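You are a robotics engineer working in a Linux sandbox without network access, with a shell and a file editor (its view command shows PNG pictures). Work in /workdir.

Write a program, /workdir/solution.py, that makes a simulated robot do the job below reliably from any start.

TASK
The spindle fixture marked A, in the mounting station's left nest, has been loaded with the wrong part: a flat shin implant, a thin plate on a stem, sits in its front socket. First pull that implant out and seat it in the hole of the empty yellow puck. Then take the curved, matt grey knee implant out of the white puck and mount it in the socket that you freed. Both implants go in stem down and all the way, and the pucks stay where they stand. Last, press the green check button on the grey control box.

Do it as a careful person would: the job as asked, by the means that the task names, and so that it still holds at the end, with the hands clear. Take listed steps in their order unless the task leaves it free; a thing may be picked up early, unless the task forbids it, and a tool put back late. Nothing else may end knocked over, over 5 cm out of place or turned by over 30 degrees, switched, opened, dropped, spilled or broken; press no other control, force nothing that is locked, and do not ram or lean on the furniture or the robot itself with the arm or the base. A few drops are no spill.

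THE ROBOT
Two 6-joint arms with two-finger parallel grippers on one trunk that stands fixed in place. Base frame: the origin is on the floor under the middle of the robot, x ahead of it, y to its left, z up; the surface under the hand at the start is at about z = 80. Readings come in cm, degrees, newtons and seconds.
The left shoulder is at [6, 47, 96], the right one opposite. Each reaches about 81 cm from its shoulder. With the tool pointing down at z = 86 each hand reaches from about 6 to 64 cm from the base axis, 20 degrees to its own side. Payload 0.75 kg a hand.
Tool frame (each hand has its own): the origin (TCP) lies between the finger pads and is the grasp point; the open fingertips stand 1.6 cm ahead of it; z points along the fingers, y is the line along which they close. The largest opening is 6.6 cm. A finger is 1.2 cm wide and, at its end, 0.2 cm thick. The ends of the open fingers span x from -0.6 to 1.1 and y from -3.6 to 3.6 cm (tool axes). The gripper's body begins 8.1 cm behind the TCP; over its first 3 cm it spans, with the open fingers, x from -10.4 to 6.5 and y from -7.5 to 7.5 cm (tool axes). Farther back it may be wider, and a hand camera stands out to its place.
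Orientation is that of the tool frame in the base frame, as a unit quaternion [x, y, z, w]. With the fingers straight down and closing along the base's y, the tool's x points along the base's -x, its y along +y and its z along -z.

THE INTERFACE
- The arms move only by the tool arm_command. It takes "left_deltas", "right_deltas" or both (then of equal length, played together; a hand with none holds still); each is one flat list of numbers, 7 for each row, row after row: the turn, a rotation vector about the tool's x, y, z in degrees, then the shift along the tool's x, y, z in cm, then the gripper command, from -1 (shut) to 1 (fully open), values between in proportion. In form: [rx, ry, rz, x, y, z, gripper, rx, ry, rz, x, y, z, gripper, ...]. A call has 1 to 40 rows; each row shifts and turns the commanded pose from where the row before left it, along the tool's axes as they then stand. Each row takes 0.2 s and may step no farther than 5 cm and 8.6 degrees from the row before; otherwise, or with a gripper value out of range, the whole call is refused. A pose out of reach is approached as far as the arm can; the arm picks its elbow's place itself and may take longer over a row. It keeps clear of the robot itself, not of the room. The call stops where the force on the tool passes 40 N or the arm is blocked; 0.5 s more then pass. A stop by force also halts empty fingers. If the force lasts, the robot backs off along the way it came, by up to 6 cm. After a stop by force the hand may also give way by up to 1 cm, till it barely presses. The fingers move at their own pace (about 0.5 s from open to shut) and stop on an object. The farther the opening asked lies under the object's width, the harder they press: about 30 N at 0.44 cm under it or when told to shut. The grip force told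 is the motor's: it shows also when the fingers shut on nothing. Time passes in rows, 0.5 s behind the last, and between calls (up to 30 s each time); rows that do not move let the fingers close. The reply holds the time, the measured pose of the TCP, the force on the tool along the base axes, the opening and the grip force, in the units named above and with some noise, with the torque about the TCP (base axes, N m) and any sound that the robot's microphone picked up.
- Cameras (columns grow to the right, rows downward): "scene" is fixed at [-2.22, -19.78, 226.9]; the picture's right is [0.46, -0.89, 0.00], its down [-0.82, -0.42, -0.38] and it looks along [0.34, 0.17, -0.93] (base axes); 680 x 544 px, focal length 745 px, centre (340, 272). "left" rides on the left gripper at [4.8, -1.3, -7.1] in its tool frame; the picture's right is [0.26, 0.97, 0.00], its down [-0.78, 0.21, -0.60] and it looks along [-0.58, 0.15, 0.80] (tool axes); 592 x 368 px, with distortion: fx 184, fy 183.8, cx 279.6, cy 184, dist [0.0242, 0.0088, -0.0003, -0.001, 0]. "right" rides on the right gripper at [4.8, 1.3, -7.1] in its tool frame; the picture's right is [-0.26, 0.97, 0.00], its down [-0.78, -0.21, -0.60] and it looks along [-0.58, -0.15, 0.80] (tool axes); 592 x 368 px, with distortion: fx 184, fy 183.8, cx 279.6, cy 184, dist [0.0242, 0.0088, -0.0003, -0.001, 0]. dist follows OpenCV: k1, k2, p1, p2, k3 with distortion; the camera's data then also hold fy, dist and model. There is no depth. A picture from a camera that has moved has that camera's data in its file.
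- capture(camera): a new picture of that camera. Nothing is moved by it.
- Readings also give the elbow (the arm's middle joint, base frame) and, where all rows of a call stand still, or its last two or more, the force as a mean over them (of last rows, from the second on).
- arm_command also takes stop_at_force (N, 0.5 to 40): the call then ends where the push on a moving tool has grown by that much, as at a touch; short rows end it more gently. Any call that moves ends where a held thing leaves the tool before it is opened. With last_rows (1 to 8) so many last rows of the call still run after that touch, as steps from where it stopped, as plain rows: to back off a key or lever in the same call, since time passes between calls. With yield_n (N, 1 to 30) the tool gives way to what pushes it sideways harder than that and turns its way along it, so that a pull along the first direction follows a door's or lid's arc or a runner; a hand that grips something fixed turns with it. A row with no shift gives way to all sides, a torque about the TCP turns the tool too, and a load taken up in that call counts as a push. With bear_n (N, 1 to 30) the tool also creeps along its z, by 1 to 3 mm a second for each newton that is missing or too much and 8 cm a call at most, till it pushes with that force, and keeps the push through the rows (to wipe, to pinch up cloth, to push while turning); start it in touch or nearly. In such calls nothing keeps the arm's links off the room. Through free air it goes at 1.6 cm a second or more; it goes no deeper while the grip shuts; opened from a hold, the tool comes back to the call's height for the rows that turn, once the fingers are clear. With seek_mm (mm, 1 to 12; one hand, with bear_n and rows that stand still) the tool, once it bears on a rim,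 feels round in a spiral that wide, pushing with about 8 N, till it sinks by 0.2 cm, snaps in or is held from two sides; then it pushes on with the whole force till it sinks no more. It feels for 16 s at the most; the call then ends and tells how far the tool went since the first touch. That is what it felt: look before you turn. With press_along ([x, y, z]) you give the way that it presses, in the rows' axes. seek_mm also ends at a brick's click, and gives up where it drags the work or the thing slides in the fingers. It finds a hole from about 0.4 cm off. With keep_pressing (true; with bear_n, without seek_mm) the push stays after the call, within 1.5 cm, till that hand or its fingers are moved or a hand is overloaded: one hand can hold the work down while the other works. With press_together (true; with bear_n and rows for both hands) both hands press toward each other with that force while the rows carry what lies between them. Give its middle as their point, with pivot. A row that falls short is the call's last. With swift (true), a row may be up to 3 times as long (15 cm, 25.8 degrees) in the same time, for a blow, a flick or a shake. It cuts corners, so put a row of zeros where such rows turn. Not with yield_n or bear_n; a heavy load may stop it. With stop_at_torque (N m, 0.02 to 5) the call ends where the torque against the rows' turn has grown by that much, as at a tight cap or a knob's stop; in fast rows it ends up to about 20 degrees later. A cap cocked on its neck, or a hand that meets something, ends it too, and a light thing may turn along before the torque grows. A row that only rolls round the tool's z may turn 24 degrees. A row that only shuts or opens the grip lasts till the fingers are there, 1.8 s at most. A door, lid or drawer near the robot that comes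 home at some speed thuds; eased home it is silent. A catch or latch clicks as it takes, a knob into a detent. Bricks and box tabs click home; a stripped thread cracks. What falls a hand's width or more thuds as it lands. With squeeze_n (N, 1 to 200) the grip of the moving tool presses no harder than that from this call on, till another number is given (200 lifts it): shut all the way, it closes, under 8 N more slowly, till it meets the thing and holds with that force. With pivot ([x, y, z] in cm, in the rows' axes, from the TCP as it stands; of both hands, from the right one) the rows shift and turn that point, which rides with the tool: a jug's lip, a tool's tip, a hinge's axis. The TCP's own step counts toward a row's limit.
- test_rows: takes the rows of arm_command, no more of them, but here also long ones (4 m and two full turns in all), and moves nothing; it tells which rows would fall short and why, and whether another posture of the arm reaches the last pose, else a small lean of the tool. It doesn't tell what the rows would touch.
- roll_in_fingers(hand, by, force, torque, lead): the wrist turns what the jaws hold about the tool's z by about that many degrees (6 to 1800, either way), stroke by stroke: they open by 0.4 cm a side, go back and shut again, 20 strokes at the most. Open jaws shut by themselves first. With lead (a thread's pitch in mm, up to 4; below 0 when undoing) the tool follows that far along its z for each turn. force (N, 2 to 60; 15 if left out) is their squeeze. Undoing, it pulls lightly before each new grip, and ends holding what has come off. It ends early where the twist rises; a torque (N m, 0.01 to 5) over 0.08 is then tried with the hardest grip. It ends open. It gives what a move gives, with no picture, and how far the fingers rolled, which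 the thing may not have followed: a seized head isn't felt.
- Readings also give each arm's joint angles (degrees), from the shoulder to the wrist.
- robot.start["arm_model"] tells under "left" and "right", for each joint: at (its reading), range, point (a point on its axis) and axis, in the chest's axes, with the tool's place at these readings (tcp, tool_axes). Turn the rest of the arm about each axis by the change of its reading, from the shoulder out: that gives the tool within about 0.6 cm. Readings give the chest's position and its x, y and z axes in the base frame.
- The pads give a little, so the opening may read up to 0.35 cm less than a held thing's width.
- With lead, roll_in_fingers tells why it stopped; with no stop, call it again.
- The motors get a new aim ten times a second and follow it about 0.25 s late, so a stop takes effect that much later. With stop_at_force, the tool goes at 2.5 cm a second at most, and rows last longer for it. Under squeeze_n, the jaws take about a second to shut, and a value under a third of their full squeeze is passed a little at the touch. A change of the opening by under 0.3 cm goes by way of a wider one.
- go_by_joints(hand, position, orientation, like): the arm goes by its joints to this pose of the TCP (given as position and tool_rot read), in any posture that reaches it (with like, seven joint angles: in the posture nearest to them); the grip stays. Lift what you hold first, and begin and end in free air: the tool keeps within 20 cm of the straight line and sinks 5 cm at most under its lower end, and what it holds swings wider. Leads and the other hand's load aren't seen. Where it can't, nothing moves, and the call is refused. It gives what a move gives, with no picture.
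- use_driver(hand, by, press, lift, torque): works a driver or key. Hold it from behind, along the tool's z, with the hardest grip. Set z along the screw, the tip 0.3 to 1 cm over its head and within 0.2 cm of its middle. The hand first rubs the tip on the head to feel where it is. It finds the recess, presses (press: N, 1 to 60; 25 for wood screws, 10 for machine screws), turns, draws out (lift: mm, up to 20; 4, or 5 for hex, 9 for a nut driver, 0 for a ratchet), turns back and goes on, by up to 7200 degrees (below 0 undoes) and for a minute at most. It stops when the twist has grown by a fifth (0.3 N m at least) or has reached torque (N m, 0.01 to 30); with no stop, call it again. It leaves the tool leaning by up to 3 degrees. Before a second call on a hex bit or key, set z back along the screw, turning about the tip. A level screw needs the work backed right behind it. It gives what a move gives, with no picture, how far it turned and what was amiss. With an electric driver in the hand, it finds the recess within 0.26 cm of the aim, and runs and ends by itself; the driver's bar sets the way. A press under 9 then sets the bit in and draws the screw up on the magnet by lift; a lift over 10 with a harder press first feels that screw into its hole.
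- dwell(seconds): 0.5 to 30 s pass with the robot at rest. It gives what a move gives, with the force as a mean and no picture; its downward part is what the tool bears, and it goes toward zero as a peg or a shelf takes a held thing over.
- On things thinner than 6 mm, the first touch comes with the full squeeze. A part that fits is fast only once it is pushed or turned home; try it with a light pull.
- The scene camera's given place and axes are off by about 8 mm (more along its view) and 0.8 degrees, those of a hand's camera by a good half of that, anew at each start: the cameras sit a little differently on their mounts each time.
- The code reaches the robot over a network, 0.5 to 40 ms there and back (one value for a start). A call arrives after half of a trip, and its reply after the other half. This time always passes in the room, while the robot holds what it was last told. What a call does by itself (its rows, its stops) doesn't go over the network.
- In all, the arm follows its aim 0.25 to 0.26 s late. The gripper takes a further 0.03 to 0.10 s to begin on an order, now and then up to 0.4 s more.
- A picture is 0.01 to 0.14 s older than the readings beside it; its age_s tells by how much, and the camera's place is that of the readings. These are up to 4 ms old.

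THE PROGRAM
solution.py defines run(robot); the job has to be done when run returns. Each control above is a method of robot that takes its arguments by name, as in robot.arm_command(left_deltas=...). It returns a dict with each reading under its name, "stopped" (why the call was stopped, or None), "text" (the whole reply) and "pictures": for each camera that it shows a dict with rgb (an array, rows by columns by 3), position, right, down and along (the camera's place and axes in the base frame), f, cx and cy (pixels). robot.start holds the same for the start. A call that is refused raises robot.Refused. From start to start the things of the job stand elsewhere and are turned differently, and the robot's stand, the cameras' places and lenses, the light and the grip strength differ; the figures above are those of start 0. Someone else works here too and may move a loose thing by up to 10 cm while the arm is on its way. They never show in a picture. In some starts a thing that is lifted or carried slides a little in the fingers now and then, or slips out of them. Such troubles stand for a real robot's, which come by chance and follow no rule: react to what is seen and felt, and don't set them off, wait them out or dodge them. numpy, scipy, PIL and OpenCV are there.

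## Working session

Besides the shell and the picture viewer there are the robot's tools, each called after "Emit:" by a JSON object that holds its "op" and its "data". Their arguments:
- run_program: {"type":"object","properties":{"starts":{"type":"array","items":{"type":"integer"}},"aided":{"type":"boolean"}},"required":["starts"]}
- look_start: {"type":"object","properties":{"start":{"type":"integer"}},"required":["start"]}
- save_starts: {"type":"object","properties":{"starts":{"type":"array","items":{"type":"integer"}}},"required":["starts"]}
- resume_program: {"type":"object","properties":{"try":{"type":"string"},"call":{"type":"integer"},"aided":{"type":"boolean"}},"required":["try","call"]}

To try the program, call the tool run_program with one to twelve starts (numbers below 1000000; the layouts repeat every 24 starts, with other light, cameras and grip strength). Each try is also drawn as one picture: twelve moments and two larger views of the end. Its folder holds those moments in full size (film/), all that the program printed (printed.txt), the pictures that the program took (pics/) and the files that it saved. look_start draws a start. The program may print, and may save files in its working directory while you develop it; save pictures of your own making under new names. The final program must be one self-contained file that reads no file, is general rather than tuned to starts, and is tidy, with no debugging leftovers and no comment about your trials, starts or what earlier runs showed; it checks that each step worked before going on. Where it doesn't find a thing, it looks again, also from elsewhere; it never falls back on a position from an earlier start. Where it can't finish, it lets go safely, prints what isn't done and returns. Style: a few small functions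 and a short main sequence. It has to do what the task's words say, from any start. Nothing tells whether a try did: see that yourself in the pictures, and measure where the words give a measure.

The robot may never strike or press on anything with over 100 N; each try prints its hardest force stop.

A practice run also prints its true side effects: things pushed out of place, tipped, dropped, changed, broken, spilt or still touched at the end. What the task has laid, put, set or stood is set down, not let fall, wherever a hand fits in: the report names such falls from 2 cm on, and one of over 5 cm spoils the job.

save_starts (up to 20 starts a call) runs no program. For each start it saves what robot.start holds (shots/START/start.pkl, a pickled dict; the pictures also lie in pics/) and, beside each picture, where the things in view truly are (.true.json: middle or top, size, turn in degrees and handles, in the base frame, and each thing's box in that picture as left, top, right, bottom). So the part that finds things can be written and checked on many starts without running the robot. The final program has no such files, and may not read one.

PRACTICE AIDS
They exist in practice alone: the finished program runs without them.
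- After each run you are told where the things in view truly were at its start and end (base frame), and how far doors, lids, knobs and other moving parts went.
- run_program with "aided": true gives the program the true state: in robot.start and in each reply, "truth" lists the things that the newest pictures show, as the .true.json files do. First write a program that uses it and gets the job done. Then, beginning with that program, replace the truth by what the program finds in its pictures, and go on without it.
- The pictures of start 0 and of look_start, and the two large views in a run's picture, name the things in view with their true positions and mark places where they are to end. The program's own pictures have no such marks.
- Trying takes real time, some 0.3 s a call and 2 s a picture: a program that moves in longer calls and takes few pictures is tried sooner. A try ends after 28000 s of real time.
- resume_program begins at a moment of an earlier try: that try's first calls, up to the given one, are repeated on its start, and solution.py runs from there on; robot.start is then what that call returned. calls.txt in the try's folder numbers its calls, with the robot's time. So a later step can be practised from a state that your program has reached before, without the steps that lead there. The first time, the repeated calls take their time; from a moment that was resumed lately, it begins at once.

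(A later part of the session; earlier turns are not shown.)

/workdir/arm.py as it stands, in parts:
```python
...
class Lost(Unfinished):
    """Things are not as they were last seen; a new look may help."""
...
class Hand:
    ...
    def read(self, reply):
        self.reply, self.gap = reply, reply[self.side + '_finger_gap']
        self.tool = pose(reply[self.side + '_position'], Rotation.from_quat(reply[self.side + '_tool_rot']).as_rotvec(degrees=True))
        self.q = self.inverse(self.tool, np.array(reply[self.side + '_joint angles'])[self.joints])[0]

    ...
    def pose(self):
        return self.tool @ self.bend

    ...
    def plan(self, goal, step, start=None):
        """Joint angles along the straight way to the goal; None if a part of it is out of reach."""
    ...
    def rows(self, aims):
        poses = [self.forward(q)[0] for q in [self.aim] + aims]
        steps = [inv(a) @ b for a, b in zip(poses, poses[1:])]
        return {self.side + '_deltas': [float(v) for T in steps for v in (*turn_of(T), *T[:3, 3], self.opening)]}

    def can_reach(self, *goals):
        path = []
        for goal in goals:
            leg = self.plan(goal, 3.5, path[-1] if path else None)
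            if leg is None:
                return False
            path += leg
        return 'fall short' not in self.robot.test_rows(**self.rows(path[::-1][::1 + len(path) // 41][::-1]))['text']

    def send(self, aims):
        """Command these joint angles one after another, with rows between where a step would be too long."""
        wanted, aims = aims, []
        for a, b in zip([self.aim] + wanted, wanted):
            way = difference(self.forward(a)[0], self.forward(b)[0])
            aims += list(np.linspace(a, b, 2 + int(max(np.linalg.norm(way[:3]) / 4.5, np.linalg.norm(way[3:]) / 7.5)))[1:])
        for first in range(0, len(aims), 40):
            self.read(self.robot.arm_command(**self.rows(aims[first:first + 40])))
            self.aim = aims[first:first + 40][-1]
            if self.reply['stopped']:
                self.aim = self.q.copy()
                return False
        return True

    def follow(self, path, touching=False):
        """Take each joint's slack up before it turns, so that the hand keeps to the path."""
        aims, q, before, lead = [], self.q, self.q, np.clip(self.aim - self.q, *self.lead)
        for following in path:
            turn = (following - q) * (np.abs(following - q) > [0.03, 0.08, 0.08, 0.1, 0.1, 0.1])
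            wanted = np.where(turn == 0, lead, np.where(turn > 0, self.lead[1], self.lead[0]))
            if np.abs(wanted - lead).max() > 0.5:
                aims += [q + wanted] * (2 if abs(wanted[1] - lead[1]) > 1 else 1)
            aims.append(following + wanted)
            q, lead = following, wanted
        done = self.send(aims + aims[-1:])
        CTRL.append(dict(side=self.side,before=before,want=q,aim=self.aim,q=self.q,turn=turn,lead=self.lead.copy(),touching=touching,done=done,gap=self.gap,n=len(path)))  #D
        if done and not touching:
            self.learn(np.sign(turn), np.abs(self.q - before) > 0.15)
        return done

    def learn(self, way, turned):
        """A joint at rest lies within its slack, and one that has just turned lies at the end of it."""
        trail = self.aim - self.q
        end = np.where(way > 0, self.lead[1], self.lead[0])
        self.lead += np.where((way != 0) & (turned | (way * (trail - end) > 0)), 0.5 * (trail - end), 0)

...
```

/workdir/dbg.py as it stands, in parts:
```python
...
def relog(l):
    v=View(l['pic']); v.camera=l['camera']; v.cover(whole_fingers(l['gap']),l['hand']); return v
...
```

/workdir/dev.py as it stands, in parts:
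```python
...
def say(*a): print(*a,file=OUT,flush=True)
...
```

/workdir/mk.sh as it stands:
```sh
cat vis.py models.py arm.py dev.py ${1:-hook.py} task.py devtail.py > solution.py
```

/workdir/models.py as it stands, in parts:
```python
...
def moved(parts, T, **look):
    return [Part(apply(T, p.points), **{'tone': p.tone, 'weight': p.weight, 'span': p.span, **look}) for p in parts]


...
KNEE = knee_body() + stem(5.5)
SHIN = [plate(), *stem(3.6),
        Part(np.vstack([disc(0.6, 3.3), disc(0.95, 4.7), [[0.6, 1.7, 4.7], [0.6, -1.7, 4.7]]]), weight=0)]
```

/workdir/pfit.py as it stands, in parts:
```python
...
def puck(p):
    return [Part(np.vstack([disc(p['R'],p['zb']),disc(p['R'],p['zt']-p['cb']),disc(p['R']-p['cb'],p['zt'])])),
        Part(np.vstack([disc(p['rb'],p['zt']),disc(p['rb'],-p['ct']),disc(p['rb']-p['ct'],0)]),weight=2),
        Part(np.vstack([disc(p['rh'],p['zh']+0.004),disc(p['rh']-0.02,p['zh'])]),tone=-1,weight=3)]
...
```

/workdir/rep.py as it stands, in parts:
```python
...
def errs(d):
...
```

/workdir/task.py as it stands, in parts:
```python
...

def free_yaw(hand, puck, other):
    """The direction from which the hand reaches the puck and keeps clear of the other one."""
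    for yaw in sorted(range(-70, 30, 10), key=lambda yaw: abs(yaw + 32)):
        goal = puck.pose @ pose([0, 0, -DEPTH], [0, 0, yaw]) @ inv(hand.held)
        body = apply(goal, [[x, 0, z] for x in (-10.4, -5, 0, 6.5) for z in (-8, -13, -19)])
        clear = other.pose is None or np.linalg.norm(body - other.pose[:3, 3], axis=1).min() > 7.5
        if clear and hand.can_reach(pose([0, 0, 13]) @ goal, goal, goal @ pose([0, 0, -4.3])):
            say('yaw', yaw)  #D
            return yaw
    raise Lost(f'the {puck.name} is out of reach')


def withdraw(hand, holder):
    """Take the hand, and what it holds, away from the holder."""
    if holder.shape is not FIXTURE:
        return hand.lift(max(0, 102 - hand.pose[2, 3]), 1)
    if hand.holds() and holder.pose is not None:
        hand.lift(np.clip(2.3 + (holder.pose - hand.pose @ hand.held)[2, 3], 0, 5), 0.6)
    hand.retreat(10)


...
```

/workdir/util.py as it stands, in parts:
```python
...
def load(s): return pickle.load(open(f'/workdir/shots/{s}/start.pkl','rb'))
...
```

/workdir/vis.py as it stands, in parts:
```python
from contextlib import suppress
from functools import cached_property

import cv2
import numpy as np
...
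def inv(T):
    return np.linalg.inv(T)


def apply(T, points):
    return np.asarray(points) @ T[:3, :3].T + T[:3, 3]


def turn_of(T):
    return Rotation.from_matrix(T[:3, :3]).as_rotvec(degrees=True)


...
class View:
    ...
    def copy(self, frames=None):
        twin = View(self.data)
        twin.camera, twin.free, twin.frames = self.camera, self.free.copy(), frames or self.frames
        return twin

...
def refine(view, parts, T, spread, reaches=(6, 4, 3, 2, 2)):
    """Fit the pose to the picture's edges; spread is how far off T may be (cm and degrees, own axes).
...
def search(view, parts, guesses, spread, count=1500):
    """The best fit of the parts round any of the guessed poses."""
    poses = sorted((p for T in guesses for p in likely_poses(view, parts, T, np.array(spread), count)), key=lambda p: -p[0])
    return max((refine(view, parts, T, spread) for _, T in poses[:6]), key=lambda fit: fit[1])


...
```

```bash
cd /workdir && cp task.py task_v33.py && cp arm.py arm_v33.py && python - <<'E'
s=open('arm.py').read()
old=s[s.index("    def can_reach"):s.index("    def send")]
new='''    def aims(self, path):
        """Aims that take each joint's slack up before it turns, so that the hand keeps to the path; and the last turn."""
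        aims, q, lead = [], self.q, np.clip(self.aim - self.q, *self.lead)
        for following in path:
            turn = (following - q) * (np.abs(following - q) > [0.03, 0.08, 0.08, 0.1, 0.1, 0.1])
            wanted = np.where(turn == 0, lead, np.where(turn > 0, self.lead[1], self.lead[0]))
            if np.abs(wanted - lead).max() > 0.5:
                aims += [q + wanted] * (2 if abs(wanted[1] - lead[1]) > 1 else 1)
            aims.append(following + wanted)
            q, lead = following, wanted
        return aims, turn

    def can_reach(self, *goals):
        path = []
        for goal in goals:
            leg = self.plan(goal, 3.5, path[-1] if path else None)
            if leg is None:
                return False
            path += leg
        return 'fall short' not in self.robot.test_rows(**self.rows(self.aims(path)[0][-40:]))['text']

'''
s=s.replace(old,new)
old=s[s.index("    def follow"):s.index("    def learn")]
new='''    def follow(self, path, touching=False):
        before, (aims, turn) = self.q, self.aims(path)
        done = self.send(aims + aims[-1:])
        CTRL.append(dict(side=self.side,before=before,want=path[-1],aim=self.aim,q=self.q,turn=turn,lead=self.lead.copy(),touching=touching,done=done,gap=self.gap,n=len(path)))  #D
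        if done and not touching:
            self.learn(np.sign(turn), np.abs(self.q - before) > 0.15)
        return done

'''
s=s.replace(old,new)
open('arm.py','w').write(s)
s=open('task.py').read()
old=s[s.index("def free_yaw"):s.index("def withdraw")]
new='''def free_yaw(hand, puck, other):
    """The direction from which the hand reaches the puck, as far down as may be, and keeps clear of the other one."""
    for depth, yaw in product((1.8, 1.0, 0.2), sorted(range(-70, 30, 5), key=lambda yaw: abs(yaw + 32))):
        goal = puck.pose @ pose([0, 0, -depth], [0, 0, yaw]) @ inv(hand.held)
        body = apply(goal, [[x, 0, z] for x in (-10.4, -5, 0, 6.5) for z in (-8, -13, -19)])
        clear = other.pose is None or np.linalg.norm(body - other.pose[:3, 3], axis=1).min() > 7.5
        if clear and hand.can_reach(pose([0, 0, 13]) @ goal, goal, goal @ pose([0, 0, -4.3])):
            say('yaw', yaw, depth)  #D
            return yaw
    raise Lost(f'the {puck.name} is out of reach')


'''
s=s.replace(old,new)
open('task.py','w').write(s)
s=open('vis.py').read()
s=s.replace("from functools import cached_property\n","from functools import cached_property\nfrom itertools import product\n")
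open('vis.py','w').write(s)
E
sh mk.sh && python -c "import solution" ; rm -f dev.txt
```

```text
(no output)
```

Emit:
{"op": "run_program", "data": {"starts": [28,31,39,42,33], "aided": true}}

```text
start 28: the program ran to its end; ended at 233 s after 148 calls; force stops 0; side effects: none; picture: runs/034_start28/film.png
truly, at the start (base frame, cm): flat shin implant middle [69.4, -19.0, 105.6], turned -90.0 degrees; yellow puck socket top [34.4, -26.9, 82.0], turned 111.0 degrees; matt knee implant middle [44.0, -11.0, 85.9], turned -90.0 degrees; fixture A socket 1 top [69.5, -19.0, 103.0], turned -90.0 degrees; check button middle [61.7, 35.0, 86.8], slid to -0.0 (shut 0.0, open 0.5); carrier puck middle [34.4, -26.9, 82.3], turned 111.0 degrees; emergency stop button middle [62.7, 52.8, 88.7], slid to 0.0 (shut 0.0, open 0.9); nest selector switch middle [62.0, 46.5, 87.1], turned to -40.0 degrees (shut -40.0, open 40.0); turn button middle [61.7, 40.5, 86.8], slid to -0.0 (shut 0.0, open 0.5)
truly, at the end (base frame, cm): flat shin implant middle [34.4, -26.9, 84.6], turned -121.0 degrees; matt knee implant middle [69.3, -19.0, 106.9], turned -79.0 degrees; check button middle [61.7, 35.0, 86.8], slid to -0.0 (shut 0.0, open 0.5); emergency stop button middle [62.7, 52.8, 88.7], slid to 0.0 (shut 0.0, open 0.9); nest selector switch middle [62.0, 46.5, 87.1], turned to -40.0 degrees (shut -40.0, open 40.0); turn button middle [61.7, 40.5, 86.8], slid to -0.0 (shut 0.0, open 0.5); carrier puck middle [34.5, -27.0, 82.3], turned 111.0 degrees
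truly, parts that move: check button slides from 0 (shut) to 5 (open) mm: -0 at the start, -0 to 5 on the way, -0 at the end; emergency stop button slides from 0 (shut) to 9 (open) mm: 0 at the start, 0 to 0 on the way, 0 at the end; nest selector switch turns from -40 (shut) to 40 (open) degrees: -40 at the start, -40 to -40 on the way, -40 at the end; turn button slides from 0 (shut) to 5 (open) mm: -0 at the start, -0 to -0 on the way, -0 at the end; left turning nest turns from 0 (shut) to 360 (open) degrees: -0 at the start, -0 to -0 on the way, -0 at the end; right turning nest turns from 0 (shut) to 360 (open) degrees: 0 at the start, 0 to 0 on the way, 0 at the end; hold-down plate slides from 0 (shut) to 80 (open) mm: -0 at the start, -0 to -0 on the way, -0 at the end; middle table drawer slides from 0 (shut) to 380 (open) mm: 0 at the start, 0 to 0 on the way, 0 at the end

start 31: the program ran to its end; ended at 455 s after 282 calls; force stops 0; side effects: none; picture: runs/034_start31/film.png
truly, at the start (base frame, cm): flat shin implant middle [69.4, -19.0, 105.6], turned -90.0 degrees; yellow puck socket top [34.9, -28.9, 82.0], turned 142.0 degrees; matt knee implant middle [44.0, -11.0, 85.9], turned -90.0 degrees; check button middle [61.7, 35.0, 86.8], slid to -0.0 (shut 0.0, open 0.5); carrier puck middle [34.9, -28.9, 82.3], turned 142.0 degrees; emergency stop button middle [62.7, 52.8, 88.7], slid to 0.0 (shut 0.0, open 0.9); nest selector switch middle [62.0, 46.5, 87.1], turned to -40.0 degrees (shut -40.0, open 40.0); turn button middle [61.7, 40.5, 86.8], slid to -0.0 (shut 0.0, open 0.5)
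truly, at the end (base frame, cm): flat shin implant middle [34.7, -29.0, 84.6], turned -113.0 degrees; matt knee implant middle [69.4, -19.0, 106.9], turned -80.0 degrees; check button middle [61.7, 35.0, 86.8], slid to -0.0 (shut 0.0, open 0.5); carrier puck middle [34.8, -29.1, 82.3], turned 142.0 degrees; emergency stop button middle [62.7, 52.8, 88.7], slid to 0.0 (shut 0.0, open 0.9); nest selector switch middle [62.0, 46.5, 87.1], turned to -40.0 degrees (shut -40.0, open 40.0); turn button middle [61.7, 40.5, 86.8], slid to -0.0 (shut 0.0, open 0.5); catch tray middle [60.5, -52.0, 80.7], turned -90.0 degrees
truly, parts that move: check button slides from 0 (shut) to 5 (open) mm: -0 at the start, -0 to 5 on the way, -0 at the end; emergency stop button slides from 0 (shut) to 9 (open) mm: 0 at the start, 0 to 0 on the way, 0 at the end; nest selector switch turns from -40 (shut) to 40 (open) degrees: -40 at the start, -40 to -40 on the way, -40 at the end; turn button slides from 0 (shut) to 5 (open) mm: -0 at the start, -0 to -0 on the way, -0 at the end; left turning nest turns from 0 (shut) to 360 (open) degrees: -0 at the start, -0 to -0 on the way, -0 at the end; right turning nest turns from 0 (shut) to 360 (open) degrees: 0 at the start, 0 to 0 on the way, 0 at the end; middle table drawer slides from 0 (shut) to 380 (open) mm: 0 at the start, 0 to 0 on the way, 0 at the end; hold-down plate slides from 0 (shut) to 80 (open) mm: -0 at the start, -0 to -0 on the way, -0 at the end

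start 39: the program ran to its end; ended at 144 s after 105 calls; force stops 0; side effects: none; picture: runs/034_start39/film.png
truly, at the start (base frame, cm): flat shin implant middle [69.4, -19.0, 105.6], turned -90.0 degrees; yellow puck socket top [35.7, -24.1, 82.0], turned 25.0 degrees; matt knee implant middle [44.0, -11.0, 85.9], turned -90.0 degrees; check button middle [61.7, 35.0, 86.8], slid to -0.0 (shut 0.0, open 0.5); carrier puck middle [35.7, -24.1, 82.3], turned 25.0 degrees; emergency stop button middle [62.7, 52.8, 88.7], slid to 0.0 (shut 0.0, open 0.9); nest selector switch middle [62.0, 46.5, 87.1], turned to -40.0 degrees (shut -40.0, open 40.0); turn button middle [61.7, 40.5, 86.8], slid to -0.0 (shut 0.0, open 0.5)
truly, at the end (base frame, cm): flat shin implant middle [36.0, -24.1, 84.6], turned -123.0 degrees; yellow puck socket top [36.1, -24.2, 82.0], turned 25.0 degrees; matt knee implant middle [69.4, -19.0, 106.9], turned -80.0 degrees; fixture A socket 1 top [69.5, -19.0, 103.0], turned -90.0 degrees; check button middle [61.7, 35.0, 86.8], slid to -0.0 (shut 0.0, open 0.5); emergency stop button middle [62.7, 52.8, 88.7], slid to 0.0 (shut 0.0, open 0.9); nest selector switch middle [62.0, 46.5, 87.1], turned to -40.0 degrees (shut -40.0, open 40.0); turn button middle [61.7, 40.5, 86.8], slid to -0.0 (shut 0.0, open 0.5)
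truly, parts that move: check button slides from 0 (shut) to 5 (open) mm: -0 at the start, -0 to 5 on the way, -0 at the end; emergency stop button slides from 0 (shut) to 9 (open) mm: 0 at the start, 0 to 0 on the way, 0 at the end; nest selector switch turns from -40 (shut) to 40 (open) degrees: -40 at the start, -40 to -40 on the way, -40 at the end; turn button slides from 0 (shut) to 5 (open) mm: -0 at the start, -0 to -0 on the way, -0 at the end; left turning nest turns from 0 (shut) to 360 (open) degrees: -0 at the start, -0 to -0 on the way, -0 at the end; right turning nest turns from 0 (shut) to 360 (open) degrees: 0 at the start, 0 to 0 on the way, 0 at the end; middle table drawer slides from 0 (shut) to 380 (open) mm: 0 at the start, 0 to 0 on the way, 0 at the end; hold-down plate slides from 0 (shut) to 80 (open) mm: -0 at the start, -0 to -0 on the way, -0 at the end

start 42: the program ran to its end; ended at 318 s after 214 calls; force stops 0; side effects: none; picture: runs/034_start42/film.png
truly, at the start (base frame, cm): flat shin implant middle [69.4, -14.0, 105.6], turned -90.0 degrees; yellow puck socket top [37.0, -26.7, 82.0], turned 56.0 degrees; matt knee implant middle [44.0, -6.0, 85.9], turned -90.0 degrees; fixture A socket 1 top [69.5, -14.0, 103.0], turned -90.0 degrees; check button middle [61.7, 40.0, 86.8], slid to -0.0 (shut 0.0, open 0.5); carrier puck middle [37.0, -26.7, 82.3], turned 56.0 degrees; turn button middle [61.7, 45.5, 86.8], slid to -0.0 (shut 0.0, open 0.5); nest selector switch middle [62.0, 51.5, 87.1], turned to -40.0 degrees (shut -40.0, open 40.0); emergency stop button middle [62.7, 57.8, 88.7], slid to 0.0 (shut 0.0, open 0.9)
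truly, at the end (base frame, cm): flat shin implant middle [36.9, -26.6, 84.6], turned -111.0 degrees; matt knee implant middle [69.3, -14.1, 106.9], turned -77.0 degrees; check button middle [61.7, 40.0, 86.8], slid to -0.0 (shut 0.0, open 0.5); carrier puck middle [37.0, -26.8, 82.3], turned 56.0 degrees; turn button middle [61.7, 45.5, 86.8], slid to -0.0 (shut 0.0, open 0.5); nest selector switch middle [62.0, 51.5, 87.1], turned to -40.0 degrees (shut -40.0, open 40.0); emergency stop button middle [62.7, 57.8, 88.7], slid to 0.0 (shut 0.0, open 0.9)
truly, parts that move: check button slides from 0 (shut) to 5 (open) mm: -0 at the start, -0 to 5 on the way, -0 at the end; turn button slides from 0 (shut) to 5 (open) mm: -0 at the start, -0 to -0 on the way, -0 at the end; nest selector switch turns from -40 (shut) to 40 (open) degrees: -40 at the start, -40 to -40 on the way, -40 at the end; emergency stop button slides from 0 (shut) to 9 (open) mm: 0 at the start, 0 to 0 on the way, 0 at the end; left turning nest turns from 0 (shut) to 360 (open) degrees: -0 at the start, -0 to -0 on the way, 0 at the end; right turning nest turns from 0 (shut) to 360 (open) degrees: 0 at the start, 0 to 0 on the way, 0 at the end; hold-down plate slides from 0 (shut) to 80 (open) mm: -0 at the start, -0 to -0 on the way, -0 at the end; middle table drawer slides from 0 (shut) to 380 (open) mm: 0 at the start, 0 to 0 on the way, 0 at the end

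start 33: the program ran to its end; ended at 149 s after 113 calls; force stops 0; side effects: none; picture: runs/034_start33/film.png
truly, at the start (base frame, cm): flat shin implant middle [69.4, -19.0, 105.6], turned -90.0 degrees; yellow puck socket top [36.2, -25.9, 82.0], turned 141.0 degrees; matt knee implant middle [44.0, -11.0, 85.9], turned -90.0 degrees; fixture A socket 1 top [69.5, -19.0, 103.0], turned -90.0 degrees; check button middle [61.7, 35.0, 86.8], slid to -0.0 (shut 0.0, open 0.5); carrier puck middle [36.2, -25.9, 82.3], turned 141.0 degrees; emergency stop button middle [62.7, 52.8, 88.7], slid to 0.0 (shut 0.0, open 0.9); nest selector switch middle [62.0, 46.5, 87.1], turned to -40.0 degrees (shut -40.0, open 40.0); turn button middle [61.7, 40.5, 86.8], slid to -0.0 (shut 0.0, open 0.5)
truly, at the end (base frame, cm): flat shin implant middle [36.4, -25.8, 84.6], turned -121.0 degrees; matt knee implant middle [69.4, -19.0, 106.9], turned -81.0 degrees; check button middle [61.7, 35.0, 86.8], slid to -0.0 (shut 0.0, open 0.5); nest selector switch middle [62.0, 46.5, 87.1], turned to -40.0 degrees (shut -40.0, open 40.0); emergency stop button middle [62.7, 52.8, 88.7], slid to 0.0 (shut 0.0, open 0.9); turn button middle [61.7, 40.5, 86.8], slid to -0.0 (shut 0.0, open 0.5); carrier puck middle [36.5, -26.0, 82.3], turned 141.0 degrees
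truly, parts that move: check button slides from 0 (shut) to 5 (open) mm: -0 at the start, -0 to 5 on the way, -0 at the end; emergency stop button slides from 0 (shut) to 9 (open) mm: 0 at the start, 0 to 0 on the way, 0 at the end; nest selector switch turns from -40 (shut) to 40 (open) degrees: -40 at the start, -40 to -40 on the way, -40 at the end; turn button slides from 0 (shut) to 5 (open) mm: -0 at the start, -0 to -0 on the way, -0 at the end; left turning nest turns from 0 (shut) to 360 (open) degrees: -0 at the start, -0 to -0 on the way, -0 at the end; right turning nest turns from 0 (shut) to 360 (open) degrees: 0 at the start, 0 to 0 on the way, 0 at the end; hold-down plate slides from 0 (shut) to 80 (open) mm: -0 at the start, -0 to -0 on the way, -0 at the end; middle table drawer slides from 0 (shut) to 380 (open) mm: 0 at the start, 0 to 0 on the way, 0 at the end
```

```bash
cd /workdir && python rep.py 034 v; grep -h "^yaw" runs/034_*/dev.txt
```

```text
034_start28 pecks [1, 1] t 233.3 ['REGRIP 59.865962330895904']
      MEASURE shin [ 0.08 -0.19 0.06] [-0.8 0.6 -2.4] tip [-0.03 -0.29 0.07] 0.63 0.55
      SEEN shin [0.03 0.04 0.9 0.96 0.84 2.12] 0.64
      SEEN shin [ -0.03 0.06 -0.21 -0.64 3.65 -10.47] 0.76
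      MEASURE knee [ 0.04 -0.01 -0.73] [-0.4 59.9 -0.2] tip [-6.17 -0.05 0.37] 0.51 5.84
      MEASURE knee [ 0.45 -0.06 -0.15] [ 0.4 6.3 -4. ] tip [-0.22 -0.15 -0.35] 0.79 5.69
      SEEN knee [ 0.04 -0.05 0.06 -0.86 -1.68 3.39] 0.89
      SEEN knee [-0.08 0.06 -0.11 0.52 0.93 0.84] 0.85
      shin 1 bias [ 0.2   0.12 -0.04] sd [0. 0. 0.] tilt 11.0
      knee 1 bias [0.29 0.   0.1 ] sd [0. 0. 0.] tilt 12.0
034_start31 pecks [1, 2] t 455.4 ['   !! 45 arm_command ["right hand out of reach, approached as far as the arm can: row 3 (row 3: the ', 'REGRIP 21.057778158966787', 'REGRIP 34.66923047030453', 'REGRIP 13.79284223254567']
      MEASURE shin [ 0.37 0.18 -0.05] [ 0.3 1.3 -8.4] tip [ 0.06 0.14 -0.07] 0.58 0.54
      SEEN shin [-0.01 -0.04 0.97 0.96 -1.32 -1.75] 0.53
      SEEN shin [ 0.06 -0.05 -0.22 -0.86 3.25 -0.47] 0.77
      MEASURE knee [ 0.01 -0.03 0.08] [-0.4 21.1 -1.5] tip [-2.27 -0.1 -0.3 ] 0.8 5.62
      MEASURE knee [ 0.1 -0.02 -0.05] [ 0.4 2.3 -1.4] tip [-0.14 -0.03 -0.13] 0.82 5.65
      SEEN knee [ 0.03 -0.01 -0.05 -1.99 2.01 -1.34] 0.44
      MEASURE knee [-0.05 -0.02 0.09] [ 0.1 34.7 -0.5] tip [-3.81 -0.01 -0.08] 0.89 5.64
      MEASURE knee [ 0.4 -0.05 -0.03] [ 0.1 13.8 -4.5] tip [-1.09 -0.16 -0.37] 0.78 5.7
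      MEASURE knee [ 0.29 0.04 -0.06] [-0.1 5.2 0.6] tip [-0.26 0.04 -0.23] 0.71 5.66
      SEEN knee [ 0.02 -0.03 0.11 -0.62 0.21 1.29] 0.87
      SEEN knee [ 0.07 -0.05 0.07 -0.28 -0.94 -0.48] 0.83
      shin 1 bias [ 0.17  0.11 -0.02] sd [0. 0. 0.] tilt 11.0
      knee 5 bias [0.47 0.08 0.41] sd [0.58 0.04 0.3 ] tilt 29.0
034_start33 pecks [1, 1] t 149.1 ['   !! 51 arm_command ["right hand out of reach, approached as far as the arm can: row 4 (row 4: the ']
      MEASURE shin [ 0.12 -0.22 0.03] [0.8 0.8 1.6] tip [ 0.08 -0.13 -0. ] 0.7 0.54
      SEEN shin [-0.1 -0. 0.88 -1.06 1.64 4.06] 0.67
      SEEN shin [ -0.03 0.04 -0.19 -0.63 3.7 -11.82] 0.73
      MEASURE knee [-0.04 -0.03 -0.08] [-0.6 -0.8 1.1] tip [ 0.04 -0.05 -0.05] 0.83 5.67
      SEEN knee [ 0.01 -0.09 0.04 0.14 1.03 -5.2 ] 0.72
      SEEN knee [ 0.03 0. 0.08 -0.04 -0.99 -2.18] 0.87
      shin 1 bias [0.08 0.   0.01] sd [0. 0. 0.] tilt 12.0
      knee 1 bias [0.1  0.03 0.07] sd [0. 0. 0.] tilt 12.0
034_start39 pecks [1, 1] t 144.1 []
      MEASURE shin [-0.11 0.03 0.09] [0.5 0.4 0.1] tip [-0.14 0.08 0.08] 0.78 0.5
      SEEN shin [-0.04 0.03 0.8 -0.95 1.81 -1.45] 0.73
      SEEN shin [ 0.01 0.09 -0.02 1.15 0.52 1.31] 0.67
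      MEASURE knee [ 0.03 -0. -0.01] [-0.3 -0. -1.1] tip [ 0.03 -0.07 -0. ] 0.81 5.6
      SEEN knee [0.07 0.11 0.03 0.67 2.63 0.19] 0.71
      SEEN knee [ 0.02 -0.05 0.09 -0.11 -0.65 0.21] 0.81
      shin 1 bias [-0.    0.07  0.05] sd [0. 0. 0.] tilt 12.0
      knee 1 bias [ 0.01 -0.02  0.12] sd [0. 0. 0.] tilt 12.0
034_start42 pecks [1, 4] t 317.9 ['   !! 45 arm_command ["right hand out of reach, approached as far as the arm can: row 4 (row 4: the ', 'REGRIP 17.614081064641226']
      MEASURE shin [0.27 0.18 0.11] [ 0.5 0.7 -8.9] tip [0.01 0.15 0.09] 0.7 0.54
      SEEN shin [-0.06 0.04 0.75 -0.37 0.58 5.98] 0.72
      SEEN shin [ 0.04 0.07 -0.15 -1.14 2.87 -2.78] 0.65
      MEASURE knee [0.26 0.02 0.03] [ 0.6 5.8 -1.7] tip [-0.35 0.03 -0.16] 0.78 5.62
      MEASURE knee [-0.03 0.03 0.05] [0.3 5.1 0.5] tip [-0.58 0.08 -0.12] 0.84 5.62
      MEASURE knee [-0.07 0.03 0.03] [ 0.6 7.3 -0.3] tip [-0.84 0.08 -0.19] 0.84 5.62
      MEASURE knee [-0.03 -0.01 0.09] [ 0.8 17.6 0.9] tip [-1.93 0.09 -0.28] 0.84 5.62
      MEASURE knee [0.32 0.03 0.01] [ 1.1 6. -2.5] tip [-0.32 0.06 -0.18] 0.81 5.62
      SEEN knee [ 0.07 -0.03 0.24 -0.57 -1.11 1.43] 0.9
      SEEN knee [ 0.03 -0.04 0.09 -0.4 -3.02 2.55] 0.89
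      shin 1 bias [ 0.14  0.19 -0.07] sd [0. 0. 0.] tilt 11.0
      knee 7 bias [0.28 0.01 0.13] sd [0.03 0.06 0.11] tilt 14.0
yaw -30 1.8
yaw -30 1.8
yaw -30 1.8
yaw -30 1.8
yaw -30 1.8
```

```bash
cd /workdir && grep -h '!!' runs/034_start*/dev.txt | grep -v click | cut -c1-300; python - <<'E'
import rep
from rep import *
np.set_printoptions(suppress=True,linewidth=220,precision=2)
for s in (42,31):
    print(s); print('idx place(3) bias(3) truetilt esttilt truetip(3) esttip(3)')
    print(errs(f'runs/034_start{s}')['knee'])
E
```

```text
   !! 45 arm_command ["right hand out of reach, approached as far as the arm can: row 3 (row 3: the arm would meet the robot's body; short by 0.5 cm and 0.0 degrees)"]
   !! 51 arm_command ["right hand out of reach, approached as far as the arm can: row 4 (row 4: the arm would meet the robot's body; short by 0.4 cm and 0.0 degrees)"]
   !! 45 arm_command ["right hand out of reach, approached as far as the arm can: row 4 (row 4: the arm would meet the robot's body; short by 1.1 cm and 0.0 degrees)"]
42
idx place(3) bias(3) truetilt esttilt truetip(3) esttip(3)
[[34.    0.   -0.35  1.5   0.27  0.01  0.06 13.   12.27 -0.09  0.63  1.5   0.21 -0.2   1.65]
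 [35.    0.   -0.35  0.6   0.23  0.03 -0.01 13.   12.06 -0.09  0.63  0.7   0.15 -0.16  0.78]
 [36.    0.   -0.35  0.6   0.33 -0.09  0.04 12.   11.9  -0.19  0.64  0.3   0.14 -0.25  0.43]
 [37.    0.    0.55 -0.6   0.27 -0.09  0.1  12.   11.6  -0.2   1.15  0.    0.11  0.28  0.18]
 [38.   -0.   -0.   -0.9   0.27 -0.09  0.04  3.    0.83 -0.44  0.38  0.   -0.12  0.32  0.04]
 [43.    0.   -0.35  1.5   0.21  0.12  0.27 12.   11.71 -0.01  0.51  1.3   0.18 -0.16  1.65]
 [44.    0.   -0.35  0.6   0.26  0.07  0.21 13.   12.06 -0.11  0.53  0.    0.16 -0.22  0.3 ]
 [45.    0.   -0.35  0.6   0.27  0.1   0.22 13.   12.14 -0.13  0.43  0.    0.14 -0.3   0.3 ]
 [46.    0.    0.55 -0.6   0.21  0.06  0.21 12.   12.1  -0.16  0.84  0.    0.1   0.08  0.3 ]
 [47.   -0.   -0.   -0.9   0.18  0.05  0.17  2.    0.95 -0.31 -0.05  0.   -0.07  0.02  0.17]
 [52.    0.   -0.35  1.5   0.24  0.05  0.29 14.   11.48 -0.13  0.43  0.9   0.11 -0.3   1.27]
 [53.    0.   -0.35  0.6   0.27  0.    0.31 14.   11.72 -0.13  0.43  0.4   0.17 -0.36  0.79]
 [54.    0.    0.55 -0.6   0.31 -0.03  0.31 13.   11.96 -0.14  0.94  0.    0.24  0.1   0.4 ]
 [55.   -0.   -0.   -0.9   0.18  0.04  0.24  4.    1.04 -0.2   0.03  0.    0.05  0.09  0.24]
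 [81.    0.2  -0.35  1.5   0.24  0.01  0.09 12.   11.92 -0.08  0.72  1.5   0.16 -0.07  1.67]
 [82.    0.2  -0.35  0.6   0.3  -0.03  0.06 12.   11.94  0.02  0.71  0.7   0.36 -0.13  0.84]
 [83.    0.2  -0.35  0.6   0.28  0.01  0.09 12.   11.97  0.01  0.61  0.2   0.31 -0.19  0.37]
 [84.    0.2   0.55 -0.6   0.36 -0.    0.13 13.   13.11  0.06  0.9  -0.6   0.43  0.02 -0.37]
 [85.   -0.   -0.   -0.9   0.34  0.01  0.04  1.    1.03 -0.2   0.03 -1.7   0.12 -0.02 -1.66]
 [86.   -0.   -0.   -2.8   0.25 -0.01  0.06  3.    0.96 -0.2   0.03 -2.4   0.07 -0.04 -2.34]]
31
idx place(3) bias(3) truetilt esttilt truetip(3) esttip(3)
[[ 55.     0.    -0.35   1.5    1.18   0.15   0.76  29.    12.59  -0.93   0.47   1.1    0.32  -0.23   1.95]
 [ 56.     0.    -0.35   0.6    1.21   0.14   0.75  29.    11.86  -1.21   0.62   0.2    0.06  -0.04   1.03]
 [ 57.     0.    -0.35   0.6    1.15   0.08   0.78  29.    11.92  -1.03   0.49  -0.1    0.15  -0.24   0.76]
 [ 58.     0.     0.55  -0.6    1.21   0.16   0.73  30.    11.92  -1.19   1.33  -1.3    0.04   0.68  -0.49]
 [ 59.    -0.    -0.    -0.9    1.21   0.04   0.68  29.     1.23  -1.26   0.32  -2.8   -0.13   0.36  -2.12]
 [ 60.    -0.    -0.    -2.8    1.22  -0.     0.63  30.     0.35  -1.46   0.36  -3.2   -0.26   0.37  -2.57]
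 [109.     0.2   -0.35   1.5    0.07   0.11   0.18  12.    11.75   0.37   0.95   1.9    0.55   0.28   2.16]
 [110.     0.2   -0.35   0.6    0.     0.03   0.21  12.    12.2    0.25   0.87   0.5    0.29   0.08   0.8 ]
 [111.     0.2   -0.35   0.6   -0.01   0.04   0.09  12.    11.92   0.24   0.77   0.5    0.26   0.01   0.68]
 [112.     0.2   -0.35   0.6   -0.     0.12   0.2   12.    11.81   0.2    0.57   0.4    0.22  -0.11   0.68]
 [113.     0.2    0.55  -0.6    0.16   0.12   0.26  13.    12.39   0.14   0.79  -0.6    0.32   0.07  -0.25]
 [114.    -0.    -0.    -0.9    0.07   0.08   0.21   3.     1.     0.1   -0.02  -2.1    0.1    0.05  -1.89]
 [115.    -0.    -0.    -2.8    0.12   0.03   0.09   1.     0.17  -0.1    0.02  -2.6    0.03   0.04  -2.51]]
```

```bash
cd /workdir && cat dbg.py; grep -h "^SEEN knee" runs/0{25,27,30,31,34}_*/dev.txt | awk '{print $NF}' | sort -n | tr '\n' ' '; echo; grep -h "^SEEN shin" runs/0{25,27,30,31,34}_*/dev.txt | awk '{print $NF}' | sort -n | tr '\n' ' '
```

```text
from util import *
from vis import *
np.set_printoptions(suppress=True, linewidth=220, precision=2)
def tool_of(l,side='right'):
    T=np.eye(4); T[:3,:3]=Rotation.from_quat(l[side+'_tool_rot']).as_matrix(); T[:3,3]=l[side+'_position']; return T
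def overlay(view,items,k=3,box=None,flip=True,gamma=0.8):
    im=cv2.resize((255*(view.rgb/255)**gamma).astype(np.uint8),None,fx=k,fy=k,interpolation=cv2.INTER_CUBIC)
    allp=[]
    for parts,T in items:
        edge,uv,normal,off,tr=matches(view,parts,T,2)
        for p,o,t in zip(uv,off,tr):
            q=((p+0.5)*k-0.5); allp.append(q)
            cv2.circle(im,(int(round(q[0])),int(round(q[1]))),1,(0,255,0) if t*np.exp(-.5*(o/.7)**2)>.5 else (255,0,0),-1)
    if box is not None:
        allp=np.array(allp); c=(allp.min(0)+allp.max(0))/2 if len(allp) else np.array(im.shape[1::-1])/2
        im=cv2.getRectSubPix(im,box,(float(round(c[0])),float(round(c[1]))))
    return im[::-1,::-1] if flip else im
exec(open('/workdir/models.py').read())
def levelled(l,side='right',pivot=0.0,off=(0,0,0)):
    v=View(l['pic']); tool=tool_of(l['last'],side); v.cover(whole_fingers(l['last'][side+'_finger_gap']),tool@pose(off),6)
    turn=v.levelling_turn(5); c=apply(tool,[0,0,-pivot])
    B=pose(c,turn)@pose(-c); v.camera=B@v.camera; v.tool=B@tool; v.turn=turn
    return v
def relog(l):
    v=View(l['pic']); v.camera=l['camera']; v.cover(whole_fingers(l['gap']),l['hand']); return v
def upright_im(l,im):
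    d=l['camera'][:3,:3].T@[0,0,-1.]; k=int(round(np.degrees(np.arctan2(d[0],d[1]))/90))
    return np.ascontiguousarray(np.rot90(im,-k))
def sheet(run,idx,k=2.5,box=(500,500),n=4,name='a.png',centre=None,plain=False):
    L=pickle.load(open(f'/workdir/runs/{run}/log.pkl','rb')); ims=[]
    for i in idx:
        l=L[i]; v=View(l['pic']); v.camera=l.get('camera',v.camera); fits=[] if plain else l.get('fits',[])
        im=overlay(v,[],k,None,flip=False)
        for parts,T,sh,free in fits:
            v.free=np.unpackbits(free).reshape(v.free.shape)
            edge,uv,normal,off,tr=matches(v,[Part(*p) for p in parts],T,2)
            for p,o,t in zip(uv,off,tr):
                q=((p+0.5)*k-0.5); cv2.circle(im,(int(round(q[0])),int(round(q[1]))),1,(0,255,0) if t*np.exp(-.5*(o/.7)**2)>.5 else (255,0,0),-1)
        if box:
            c=v.project(apply(l['hand'],centre or [0,0,3]))*k
            im=cv2.getRectSubPix(im,box,(float(round(c[0])),float(round(c[1]))))
        if 'camera' in l: im=upright_im(l,im)
        cv2.putText(im,f'{i} '+' '.join(f'{f[2]:.2f}' for f in fits),(5,20),0,0.6,(255,255,0),2); ims.append(im)
    H,W=(max(i.shape[k] for i in ims) for k in (0,1))
    save(grid([np.pad(i,((0,H-i.shape[0]),(0,W-i.shape[1]),(0,0))) for i in ims],n),name)
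0.44 0.71 0.72 0.74 0.74 0.75 0.77 0.77 0.77 0.8 0.81 0.81 0.81 0.81 0.81 0.83 0.83 0.83 0.84 0.85 0.85 0.86 0.86 0.87 0.87 0.87 0.87 0.87 0.87 0.87 0.88 0.88 0.88 0.89 0.89 0.9 0.9 0.9 0.9 0.91 0.91 
0.53 0.59 0.6 0.61 0.61 0.62 0.64 0.65 0.66 0.67 0.67 0.67 0.67 0.68 0.68 0.69 0.69 0.69 0.69 0.7 0.7 0.71 0.72 0.72 0.73 0.73 0.73 0.73 0.73 0.73 0.73 0.74 0.74 0.75 0.75 0.75 0.76 0.76 0.77 0.77 0.77 0.78 0.78 0.78 
```

```bash
cd /workdir && cat > t30.py <<'E'
import sys,glob
from dbg import *
PIN=pose([-2.15,0,5.95]); PARTS=moved(KNEE,inv(PIN))
for d in sys.argv[1:]:
  for d in sorted(glob.glob('runs/'+d)):
    L=pickle.load(open(d+'/log.pkl','rb')); print(d); row=[]
    for i,l in enumerate(L):
        if 'tip' not in l or l['name'][0]!='k': continue
        v=relog(l); t={t['name']:t for t in l['truth']}.get('matt knee implant')
        T0=l['tip']@PIN
        _,s0=refine(v,PARTS,T0,[0.02,0.02,0.02,.2,.2,.2],(2,2))
        T,s1=search(v,PARTS,[T0],[0.1,0.05,0.1,0.5,3,1],800)
        est=np.degrees(np.arccos(min(1,l['tip'][2,2])))
        row.append(f"{l['place'][2]:.1f}:{s0:.2f}/{s1:.2f} {turn_of(inv(T0)@T)[1]:+.1f}({(t['tilt'] if t else -1):.0f}|{est:.0f})")
    print('  '.join(row))
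E
python t30.py '034_*' '027_*' 2>&1 | cut -c1-900
```

```text
runs/034_start28
1.5:0.60/0.69 -3.4(12|12)  0.6:0.61/0.72 -3.3(12|12)  -0.6:0.59/0.62 -6.0(13|12)  -0.9:0.48/0.54 +0.0(1|1)  -2.8:0.33/0.47 -2.4(4|0)
runs/034_start31
1.5:0.23/0.45 +9.2(29|13)  0.6:0.29/0.43 +9.6(29|12)  0.6:0.27/0.43 +10.6(29|12)  -0.6:0.29/0.45 +6.7(30|12)  -0.9:0.21/0.43 +7.8(29|1)  -2.8:0.17/0.37 +8.3(30|0)  1.5:0.77/0.80 +0.3(12|12)  0.6:0.71/0.77 +0.4(12|12)  0.6:0.63/0.70 +0.6(12|12)  0.6:0.38/0.66 +0.5(12|12)  -0.6:0.30/0.48 -1.7(13|12)  -0.9:0.36/0.54 +0.8(3|1)  -2.8:0.41/0.45 +5.2(1|0)
runs/034_start33
1.5:0.69/0.74 +0.5(12|12)  0.6:0.61/0.69 +0.7(12|12)  -0.6:0.57/0.57 -1.9(12|13)  -0.9:0.54/0.55 -0.1(2|1)  -2.8:0.54/0.53 +0.2(1|1)
runs/034_start39
1.5:0.68/0.60 +0.5(12|12)  0.6:0.66/0.62 +0.4(12|12)  -0.6:0.46/0.57 -1.1(12|12)  -0.9:0.49/0.45 +5.3(2|1)  -2.8:0.37/0.56 -0.5(1|1)
runs/034_start42
1.5:0.61/0.65 -3.2(13|12)  0.6:0.66/0.69 -1.3(13|12)  0.6:0.65/0.68 -1.1(12|12)  -0.6:0.82/0.79 +0.1(12|12)  -0.9:0.66/0.69 -0.5(3|1)  1.5:0.36/0.77 +4.5(12|12)  0.6:0.29/0.75 +4.6(13|12)  0.6:0.24/0.77 +4.6(13|12)  -0.6:0.32/0.75 +4.0(12|12)  -0.9:0.48/0.71 +2.6(2|1)  1.5:0.29/0.73 +7.0(14|11)  0.6:0.33/0.73 +7.1(14|12)  -0.6:0.35/0.78 +6.7(13|12)  -0.9:0.38/0.71 +5.1(4|1)  1.5:0.65/0.70 -3.2(12|12)  0.6:0.65/0.67 -0.9(12|12)  0.6:0.65/0.67 -1.1(12|12)  -0.6:0.50/0.61 -3.9(13|13)  -0.9:0.47/0.48 +0.2(1|1)  -2.8:0.39/0.45 -3.2(3|1)
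runs/027_start14
1.5:0.64/0.75 -1.2(12|12)  0.6:0.66/0.78 -1.0(12|12)  -0.6:0.50/0.54 -4.7(12|12)  -0.9:0.40/0.54 -1.2(0|0)  -2.8:0.39/0.54 -1.0(0|0)
runs/027_start22
1.5:0.76/0.76 +0.1(12|12)  0.6:0.74/0.72 -0.1(12|12)  -0.6:0.57/0.56 -4.3(12|12)  -0.9:0.47/0.56 +0.8(2|1)  -2.8:0.52/0.55 +0.4(1|0)
runs/027_start23
1.5:0.71/0.75 +0.4(12|12)  0.6:0.60/0.69 +0.6(12|12)  -0.6:0.65/0.59 -3.1(12|12)  -0.9:0.52/0.55 -0.4(2|1)  -2.8:0.51/0.51 +7.5(1|0)
runs/027_start24

runs/027_start25
1.5:0.83/0.83 +0.5(12|12)  0.6:0.74/0.62 +0.6(12|13)  -0.6:0.64/0.60 -2.8(12|12)  -0.9:0.58/0.61 -0.6(2|1)  -2.8:0.42/0.53 -0.2(1|0)
runs/027_start26
1.5:0.28/0.53 +6.2(13|12)  0.6:0.28/0.58 +6.0(13|12)  -0.6:0.21/0.56 +5.9(13|13)  -0.9:0.35/0.73 +2.3(3|1)  1.5:0.60/0.67 +0.4(12|12)  0.6:0.70/0.70 +0.3(12|12)  -0.6:0.62/0.55 -3.6(12|12)  -0.9:0.46/0.48 +2.1(3|1)  -2.8:0.46/0.45 +5.8(1|1)
runs/027_start27
1.5:0.66/0.53 -1.1(12|12)  0.6:0.72/0.57 +0.2(12|12)  -0.6:0.55/0.57 -3.4(12|12)  -0.9:0.45/0.57 -1.0(2|1)  -2.8:0.50/0.53 -0.8(1|0)
runs/027_start28
```

```bash
cd /workdir && cat > t30.py <<'E'
import sys,glob
from dbg import *
PINS={'k':pose([-2.15,0,5.95]),'s':pose([-0.6,1.3,4.965])}; P={'k':moved(KNEE,inv(PINS['k'])),'s':moved(SHIN,inv(PINS['s']))}
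PLAY={'k':np.array([0.3,0.1,0.3,1.2,3.2,2]),'s':np.array([0.4,0.5,0.05,0.6,0.6,6])}
w=sys.argv[1]
for d in sys.argv[2:]:
  for d in sorted(glob.glob('runs/'+d)):
    L=pickle.load(open(d+'/log.pkl','rb')); row=[]
    for i,l in enumerate(L):
        if 'tip' not in l or l['name'][0]!=w or l['place'][2]<0: continue
        v=relog(l); T0=l['tip']@PINS[w]
        _,s0=refine(v,P[w],T0,[0.03,0.03,0.03,.3,.3,.3],(2,2))
        T,s1=search(v,P[w],[T0],PLAY[w]*[.5,.5,.5,.5,1,.5] if w=='k' else PLAY[w])
        dt=(inv(l['tip'])@T@inv(PINS[w]))[:3,3]
        row.append(f"{'|| ' if l['place'][2]>1 else ''}{s0:.2f}/{s1:.2f}{'*' if s1>s0+.18 else ''} ({dt[0]:+.1f},{dt[1]:+.1f})")
    print(d[5:],'  '.join(row))
E
python t30.py s '034_*' '031_*' '027_*' '025_*' 2>&1 | cut -c1-400;python t30.py k '034_*' '031_*' '027_*' '025_*' 2>&1 | cut -c1-500
```

```text
034_start28 || 0.53/0.62 (-0.0,-0.1)  0.54/0.65 (-0.1,-0.0)
034_start31 || 0.41/0.48 (-0.0,-0.3)  0.45/0.55 (-0.1,-0.1)
034_start33 || 0.51/0.65 (+0.1,+0.1)  0.63/0.65 (+0.1,-0.0)
034_start39 || 0.65/0.67 (+0.1,+0.0)  0.71/0.72 (+0.1,-0.0)
034_start42 || 0.62/0.65 (-0.0,+0.0)  0.67/0.68 (+0.0,-0.0)
031_start28 
031_start29 || 0.64/0.66 (+0.0,+0.0)  0.72/0.74 (+0.0,-0.0)
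031_start30 || 0.60/0.64 (+0.0,-0.0)  0.68/0.70 (+0.1,-0.0)
031_start31 
031_start32 || 0.68/0.74 (-0.1,-0.0)  0.76/0.75 (-0.0,+0.0)  0.73/0.74 (-0.1,-0.0)  0.75/0.74 (+0.0,-0.0)
031_start33 || 0.61/0.52 (+0.1,+0.1)  0.63/0.60 (+0.1,+0.1)
027_start14 || 0.60/0.63 (-0.0,-0.1)  0.72/0.73 (-0.0,-0.0)
027_start22 || 0.57/0.66 (+0.1,+0.1)  0.35/0.68* (+0.3,+0.0)
027_start23 || 0.40/0.70* (+0.3,+0.0)  0.45/0.73* (+0.3,+0.0)
027_start24 || 0.56/0.45 (-0.0,-0.8)  0.56/0.57 (-0.0,-0.0)
027_start25 || 0.67/0.71 (-0.2,-0.1)  0.67/0.73 (-0.1,-0.0)
027_start26 || 0.60/0.62 (+0.0,-0.0)  0.43/0.60 (-0.1,-0.0)
027_start27 || 0.70/0.73 (+0.0,-0.1)  0.65/0.68 (-0.0,-0.0)
027_start28 
025_start13 || 0.63/0.65 (-0.0,-0.0)  0.70/0.70 (-0.0,-0.0)
025_start14 || 0.65/0.66 (+0.0,-0.0)  0.76/0.77 (-0.0,+0.0)  0.76/0.77 (+0.0,+0.0)  0.76/0.75 (-0.0,-0.0)
025_start18 || 0.44/0.58 (+0.1,-0.1)  0.62/0.64 (+0.0,-0.0)
025_start19 || 0.71/0.78 (-0.1,-0.1)  0.73/0.77 (-0.2,-0.1)
025_start20 || 0.75/0.73 (+0.0,-0.0)  0.77/0.78 (+0.0,+0.0)
025_start21 || 0.63/0.68 (-0.0,-0.0)  0.68/0.69 (-0.0,-0.0)
034_start28 || 0.63/0.50 (-0.2,+0.2)  0.68/0.77 (-0.2,+0.0)
034_start31 || 0.24/0.52* (-1.0,-0.1)  0.30/0.49* (-1.2,-0.1)  0.27/0.47* (-1.1,-0.1)  || 0.81/0.83 (-0.0,-0.1)  0.75/0.76 (-0.0,-0.0)  0.68/0.70 (-0.0,-0.1)  0.60/0.68 (-0.0,-0.1)
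034_start33 || 0.71/0.59 (+0.1,+0.1)  0.64/0.69 (-0.1,+0.0)
034_start39 || 0.68/0.60 (-0.1,+0.2)  0.66/0.61 (+0.0,+0.2)
034_start42 || 0.63/0.71 (-0.2,+0.0)  0.67/0.75 (-0.1,-0.0)  0.67/0.77 (-0.2,+0.0)  || 0.40/0.77* (-0.5,-0.0)  0.35/0.74* (-0.5,-0.0)  0.26/0.77* (-0.5,-0.0)  || 0.31/0.75* (-0.7,-0.0)  0.36/0.73* (-0.8,-0.0)  || 0.66/0.76 (-0.2,-0.0)  0.69/0.77 (-0.2,+0.0)  0.69/0.76 (-0.2,+0.0)
031_start28 
031_start29 || 0.66/0.56 (+0.1,+0.1)  0.66/0.58 (-0.0,+0.2)
031_start30 
031_start31 
031_start32 || 0.58/0.71 (-0.1,+0.0)  0.60/0.70 (-0.1,+0.1)
031_start33 || 0.62/0.58 (+0.1,+0.1)  0.61/0.60 (+0.2,-0.1)
027_start14 || 0.65/0.74 (-0.1,+0.1)  0.67/0.78 (-0.1,+0.0)
027_start22 || 0.76/0.76 (+0.0,-0.0)  0.75/0.72 (+0.0,-0.0)
027_start23 || 0.74/0.75 (-0.0,-0.0)  0.64/0.61 (+0.1,+0.1)
027_start24 
027_start25 || 0.83/0.83 (-0.0,+0.0)  0.75/0.62 (-0.1,+0.2)
027_start26 || 0.33/0.55* (-0.6,+0.1)  0.31/0.60* (-0.6,+0.1)  || 0.63/0.66 (-0.1,-0.0)  0.70/0.69 (-0.0,-0.0)
027_start27 || 0.67/0.53 (+0.2,+0.2)  0.74/0.57 (+0.0,+0.2)
027_start28 
025_start13 || 0.44/0.51 (+0.2,+0.2)  0.52/0.58 (+0.2,+0.2)
025_start14 
025_start18 || 0.60/0.65 (-0.1,+0.0)  0.63/0.56 (-0.0,+0.2)
025_start19 || 0.70/0.59 (-0.1,+0.2)  0.78/0.62 (+0.1,+0.2)
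025_start20 || 0.83/0.59 (+0.0,+0.1)  0.71/0.57 (+0.3,+0.1)
025_start21 || 0.76/0.75 (-0.1,+0.0)  0.76/0.75 (-0.0,+0.0)
```

```bash
cd /workdir && for s in 31 33 42; do grep -B4 -A3 'out of reach' runs/034_start$s/dev.txt | cut -c1-220; echo; done; sed -n 44,48p runs/034_start42/calls.txt | cut -c1-600
```

```text
  fit 20 yellow puck [ 35.43 -29.1   84.25] [ 0.2 -0.4 -0.5] 0.65
put [-0.  -0.  -1.8] tip [ 0.13 -0.01 -1.65] [-0.1 -0.  -0.4] # 43 t 56.5 [ 34.3 -26.9  87.5]  F [2 4 4] gap 0.53 q [ 70  37 131 -91  95  73]
SEEN shin implant [-0.01 -0.04  0.97  0.96 -1.32 -1.75] 0.53
  fit 20 shin implant [ 35.39 -29.14  82.52] [  1.3  -1.  -31.7] 0.53
   !! 45 arm_command ["right hand out of reach, approached as far as the arm can: row 3 (row 3: the arm would meet the robot's body; short by 0.5 cm and 0.0 degrees)"]
  fit 21 yellow puck [ 35.17 -28.9   84.09] [-0.   0.4 -1.4] 0.85
SEEN shin implant [ 0.06 -0.05 -0.22 -0.86  3.25 -0.47] 0.77
  fit 21 shin implant [ 35.33 -28.95  81.4 ] [ -1.7   3.  -30.5] 0.77

  fit 23 yellow puck [ 35.68 -25.77  84.29] [0.2 0.2 0.2] 0.85
put [-0.  -0.  -1.8] tip [-0.04  0.01 -1.68] [-0.2 -0.1  0. ] # 49 t 57.9 [ 35.  -23.1  87.6]  F [ -3 -10   7] gap 0.54 q [ 71  41 115 -80  94  66]
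SEEN shin implant [-0.1  -0.    0.88 -1.06  1.64  4.06] 0.67
  fit 23 shin implant [ 35.59 -25.78  82.66] [ -1.5   1.3 -25.9] 0.67
   !! 51 arm_command ["right hand out of reach, approached as far as the arm can: row 4 (row 4: the arm would meet the robot's body; short by 0.4 cm and 0.0 degrees)"]
  fit 24 yellow puck [ 35.66 -25.7   84.34] [-0.3 -0.3 -1.9] 0.87
SEEN shin implant [ -0.03   0.04  -0.19  -0.63   3.7  -11.82] 0.73
  fit 24 shin implant [ 35.56 -25.57  81.39] [ -1.6   3.5 -41.8] 0.73

  fit 20 yellow puck [ 37.05 -27.29  84.09] [ 0.   0.6 -0.1] 0.8
put [-0.  -0.  -1.8] tip [ 0.08  0.13 -1.82] [-0.   0.   0.1] # 43 t 54.1 [ 36.1 -25.1  87.3]  F [ -5 -10   8] gap 0.54 q [ 69  38 126 -88  91  73]
SEEN shin implant [-0.06  0.04  0.75 -0.37  0.58  5.98] 0.72
  fit 20 shin implant [ 37.02 -27.24  82.45] [ -0.5   0.5 -24. ] 0.72
   !! 45 arm_command ["right hand out of reach, approached as far as the arm can: row 4 (row 4: the arm would meet the robot's body; short by 1.1 cm and 0.0 degrees)"]
  fit 21 yellow puck [ 37.01 -27.28  84.45] [-0.2 -0.4 -1.9] 0.82
SEEN shin implant [ 0.04  0.07 -0.15 -1.14  2.87 -2.78] 0.65
  fit 21 shin implant [ 36.94 -27.15  81.5 ] [ -1.9   2.5 -32.8] 0.65

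44 56.5 s arm_command
45 57.8 s arm_command
46 60.6 s arm_command
47 60.6 s capture
48 63.3 s arm_command
```

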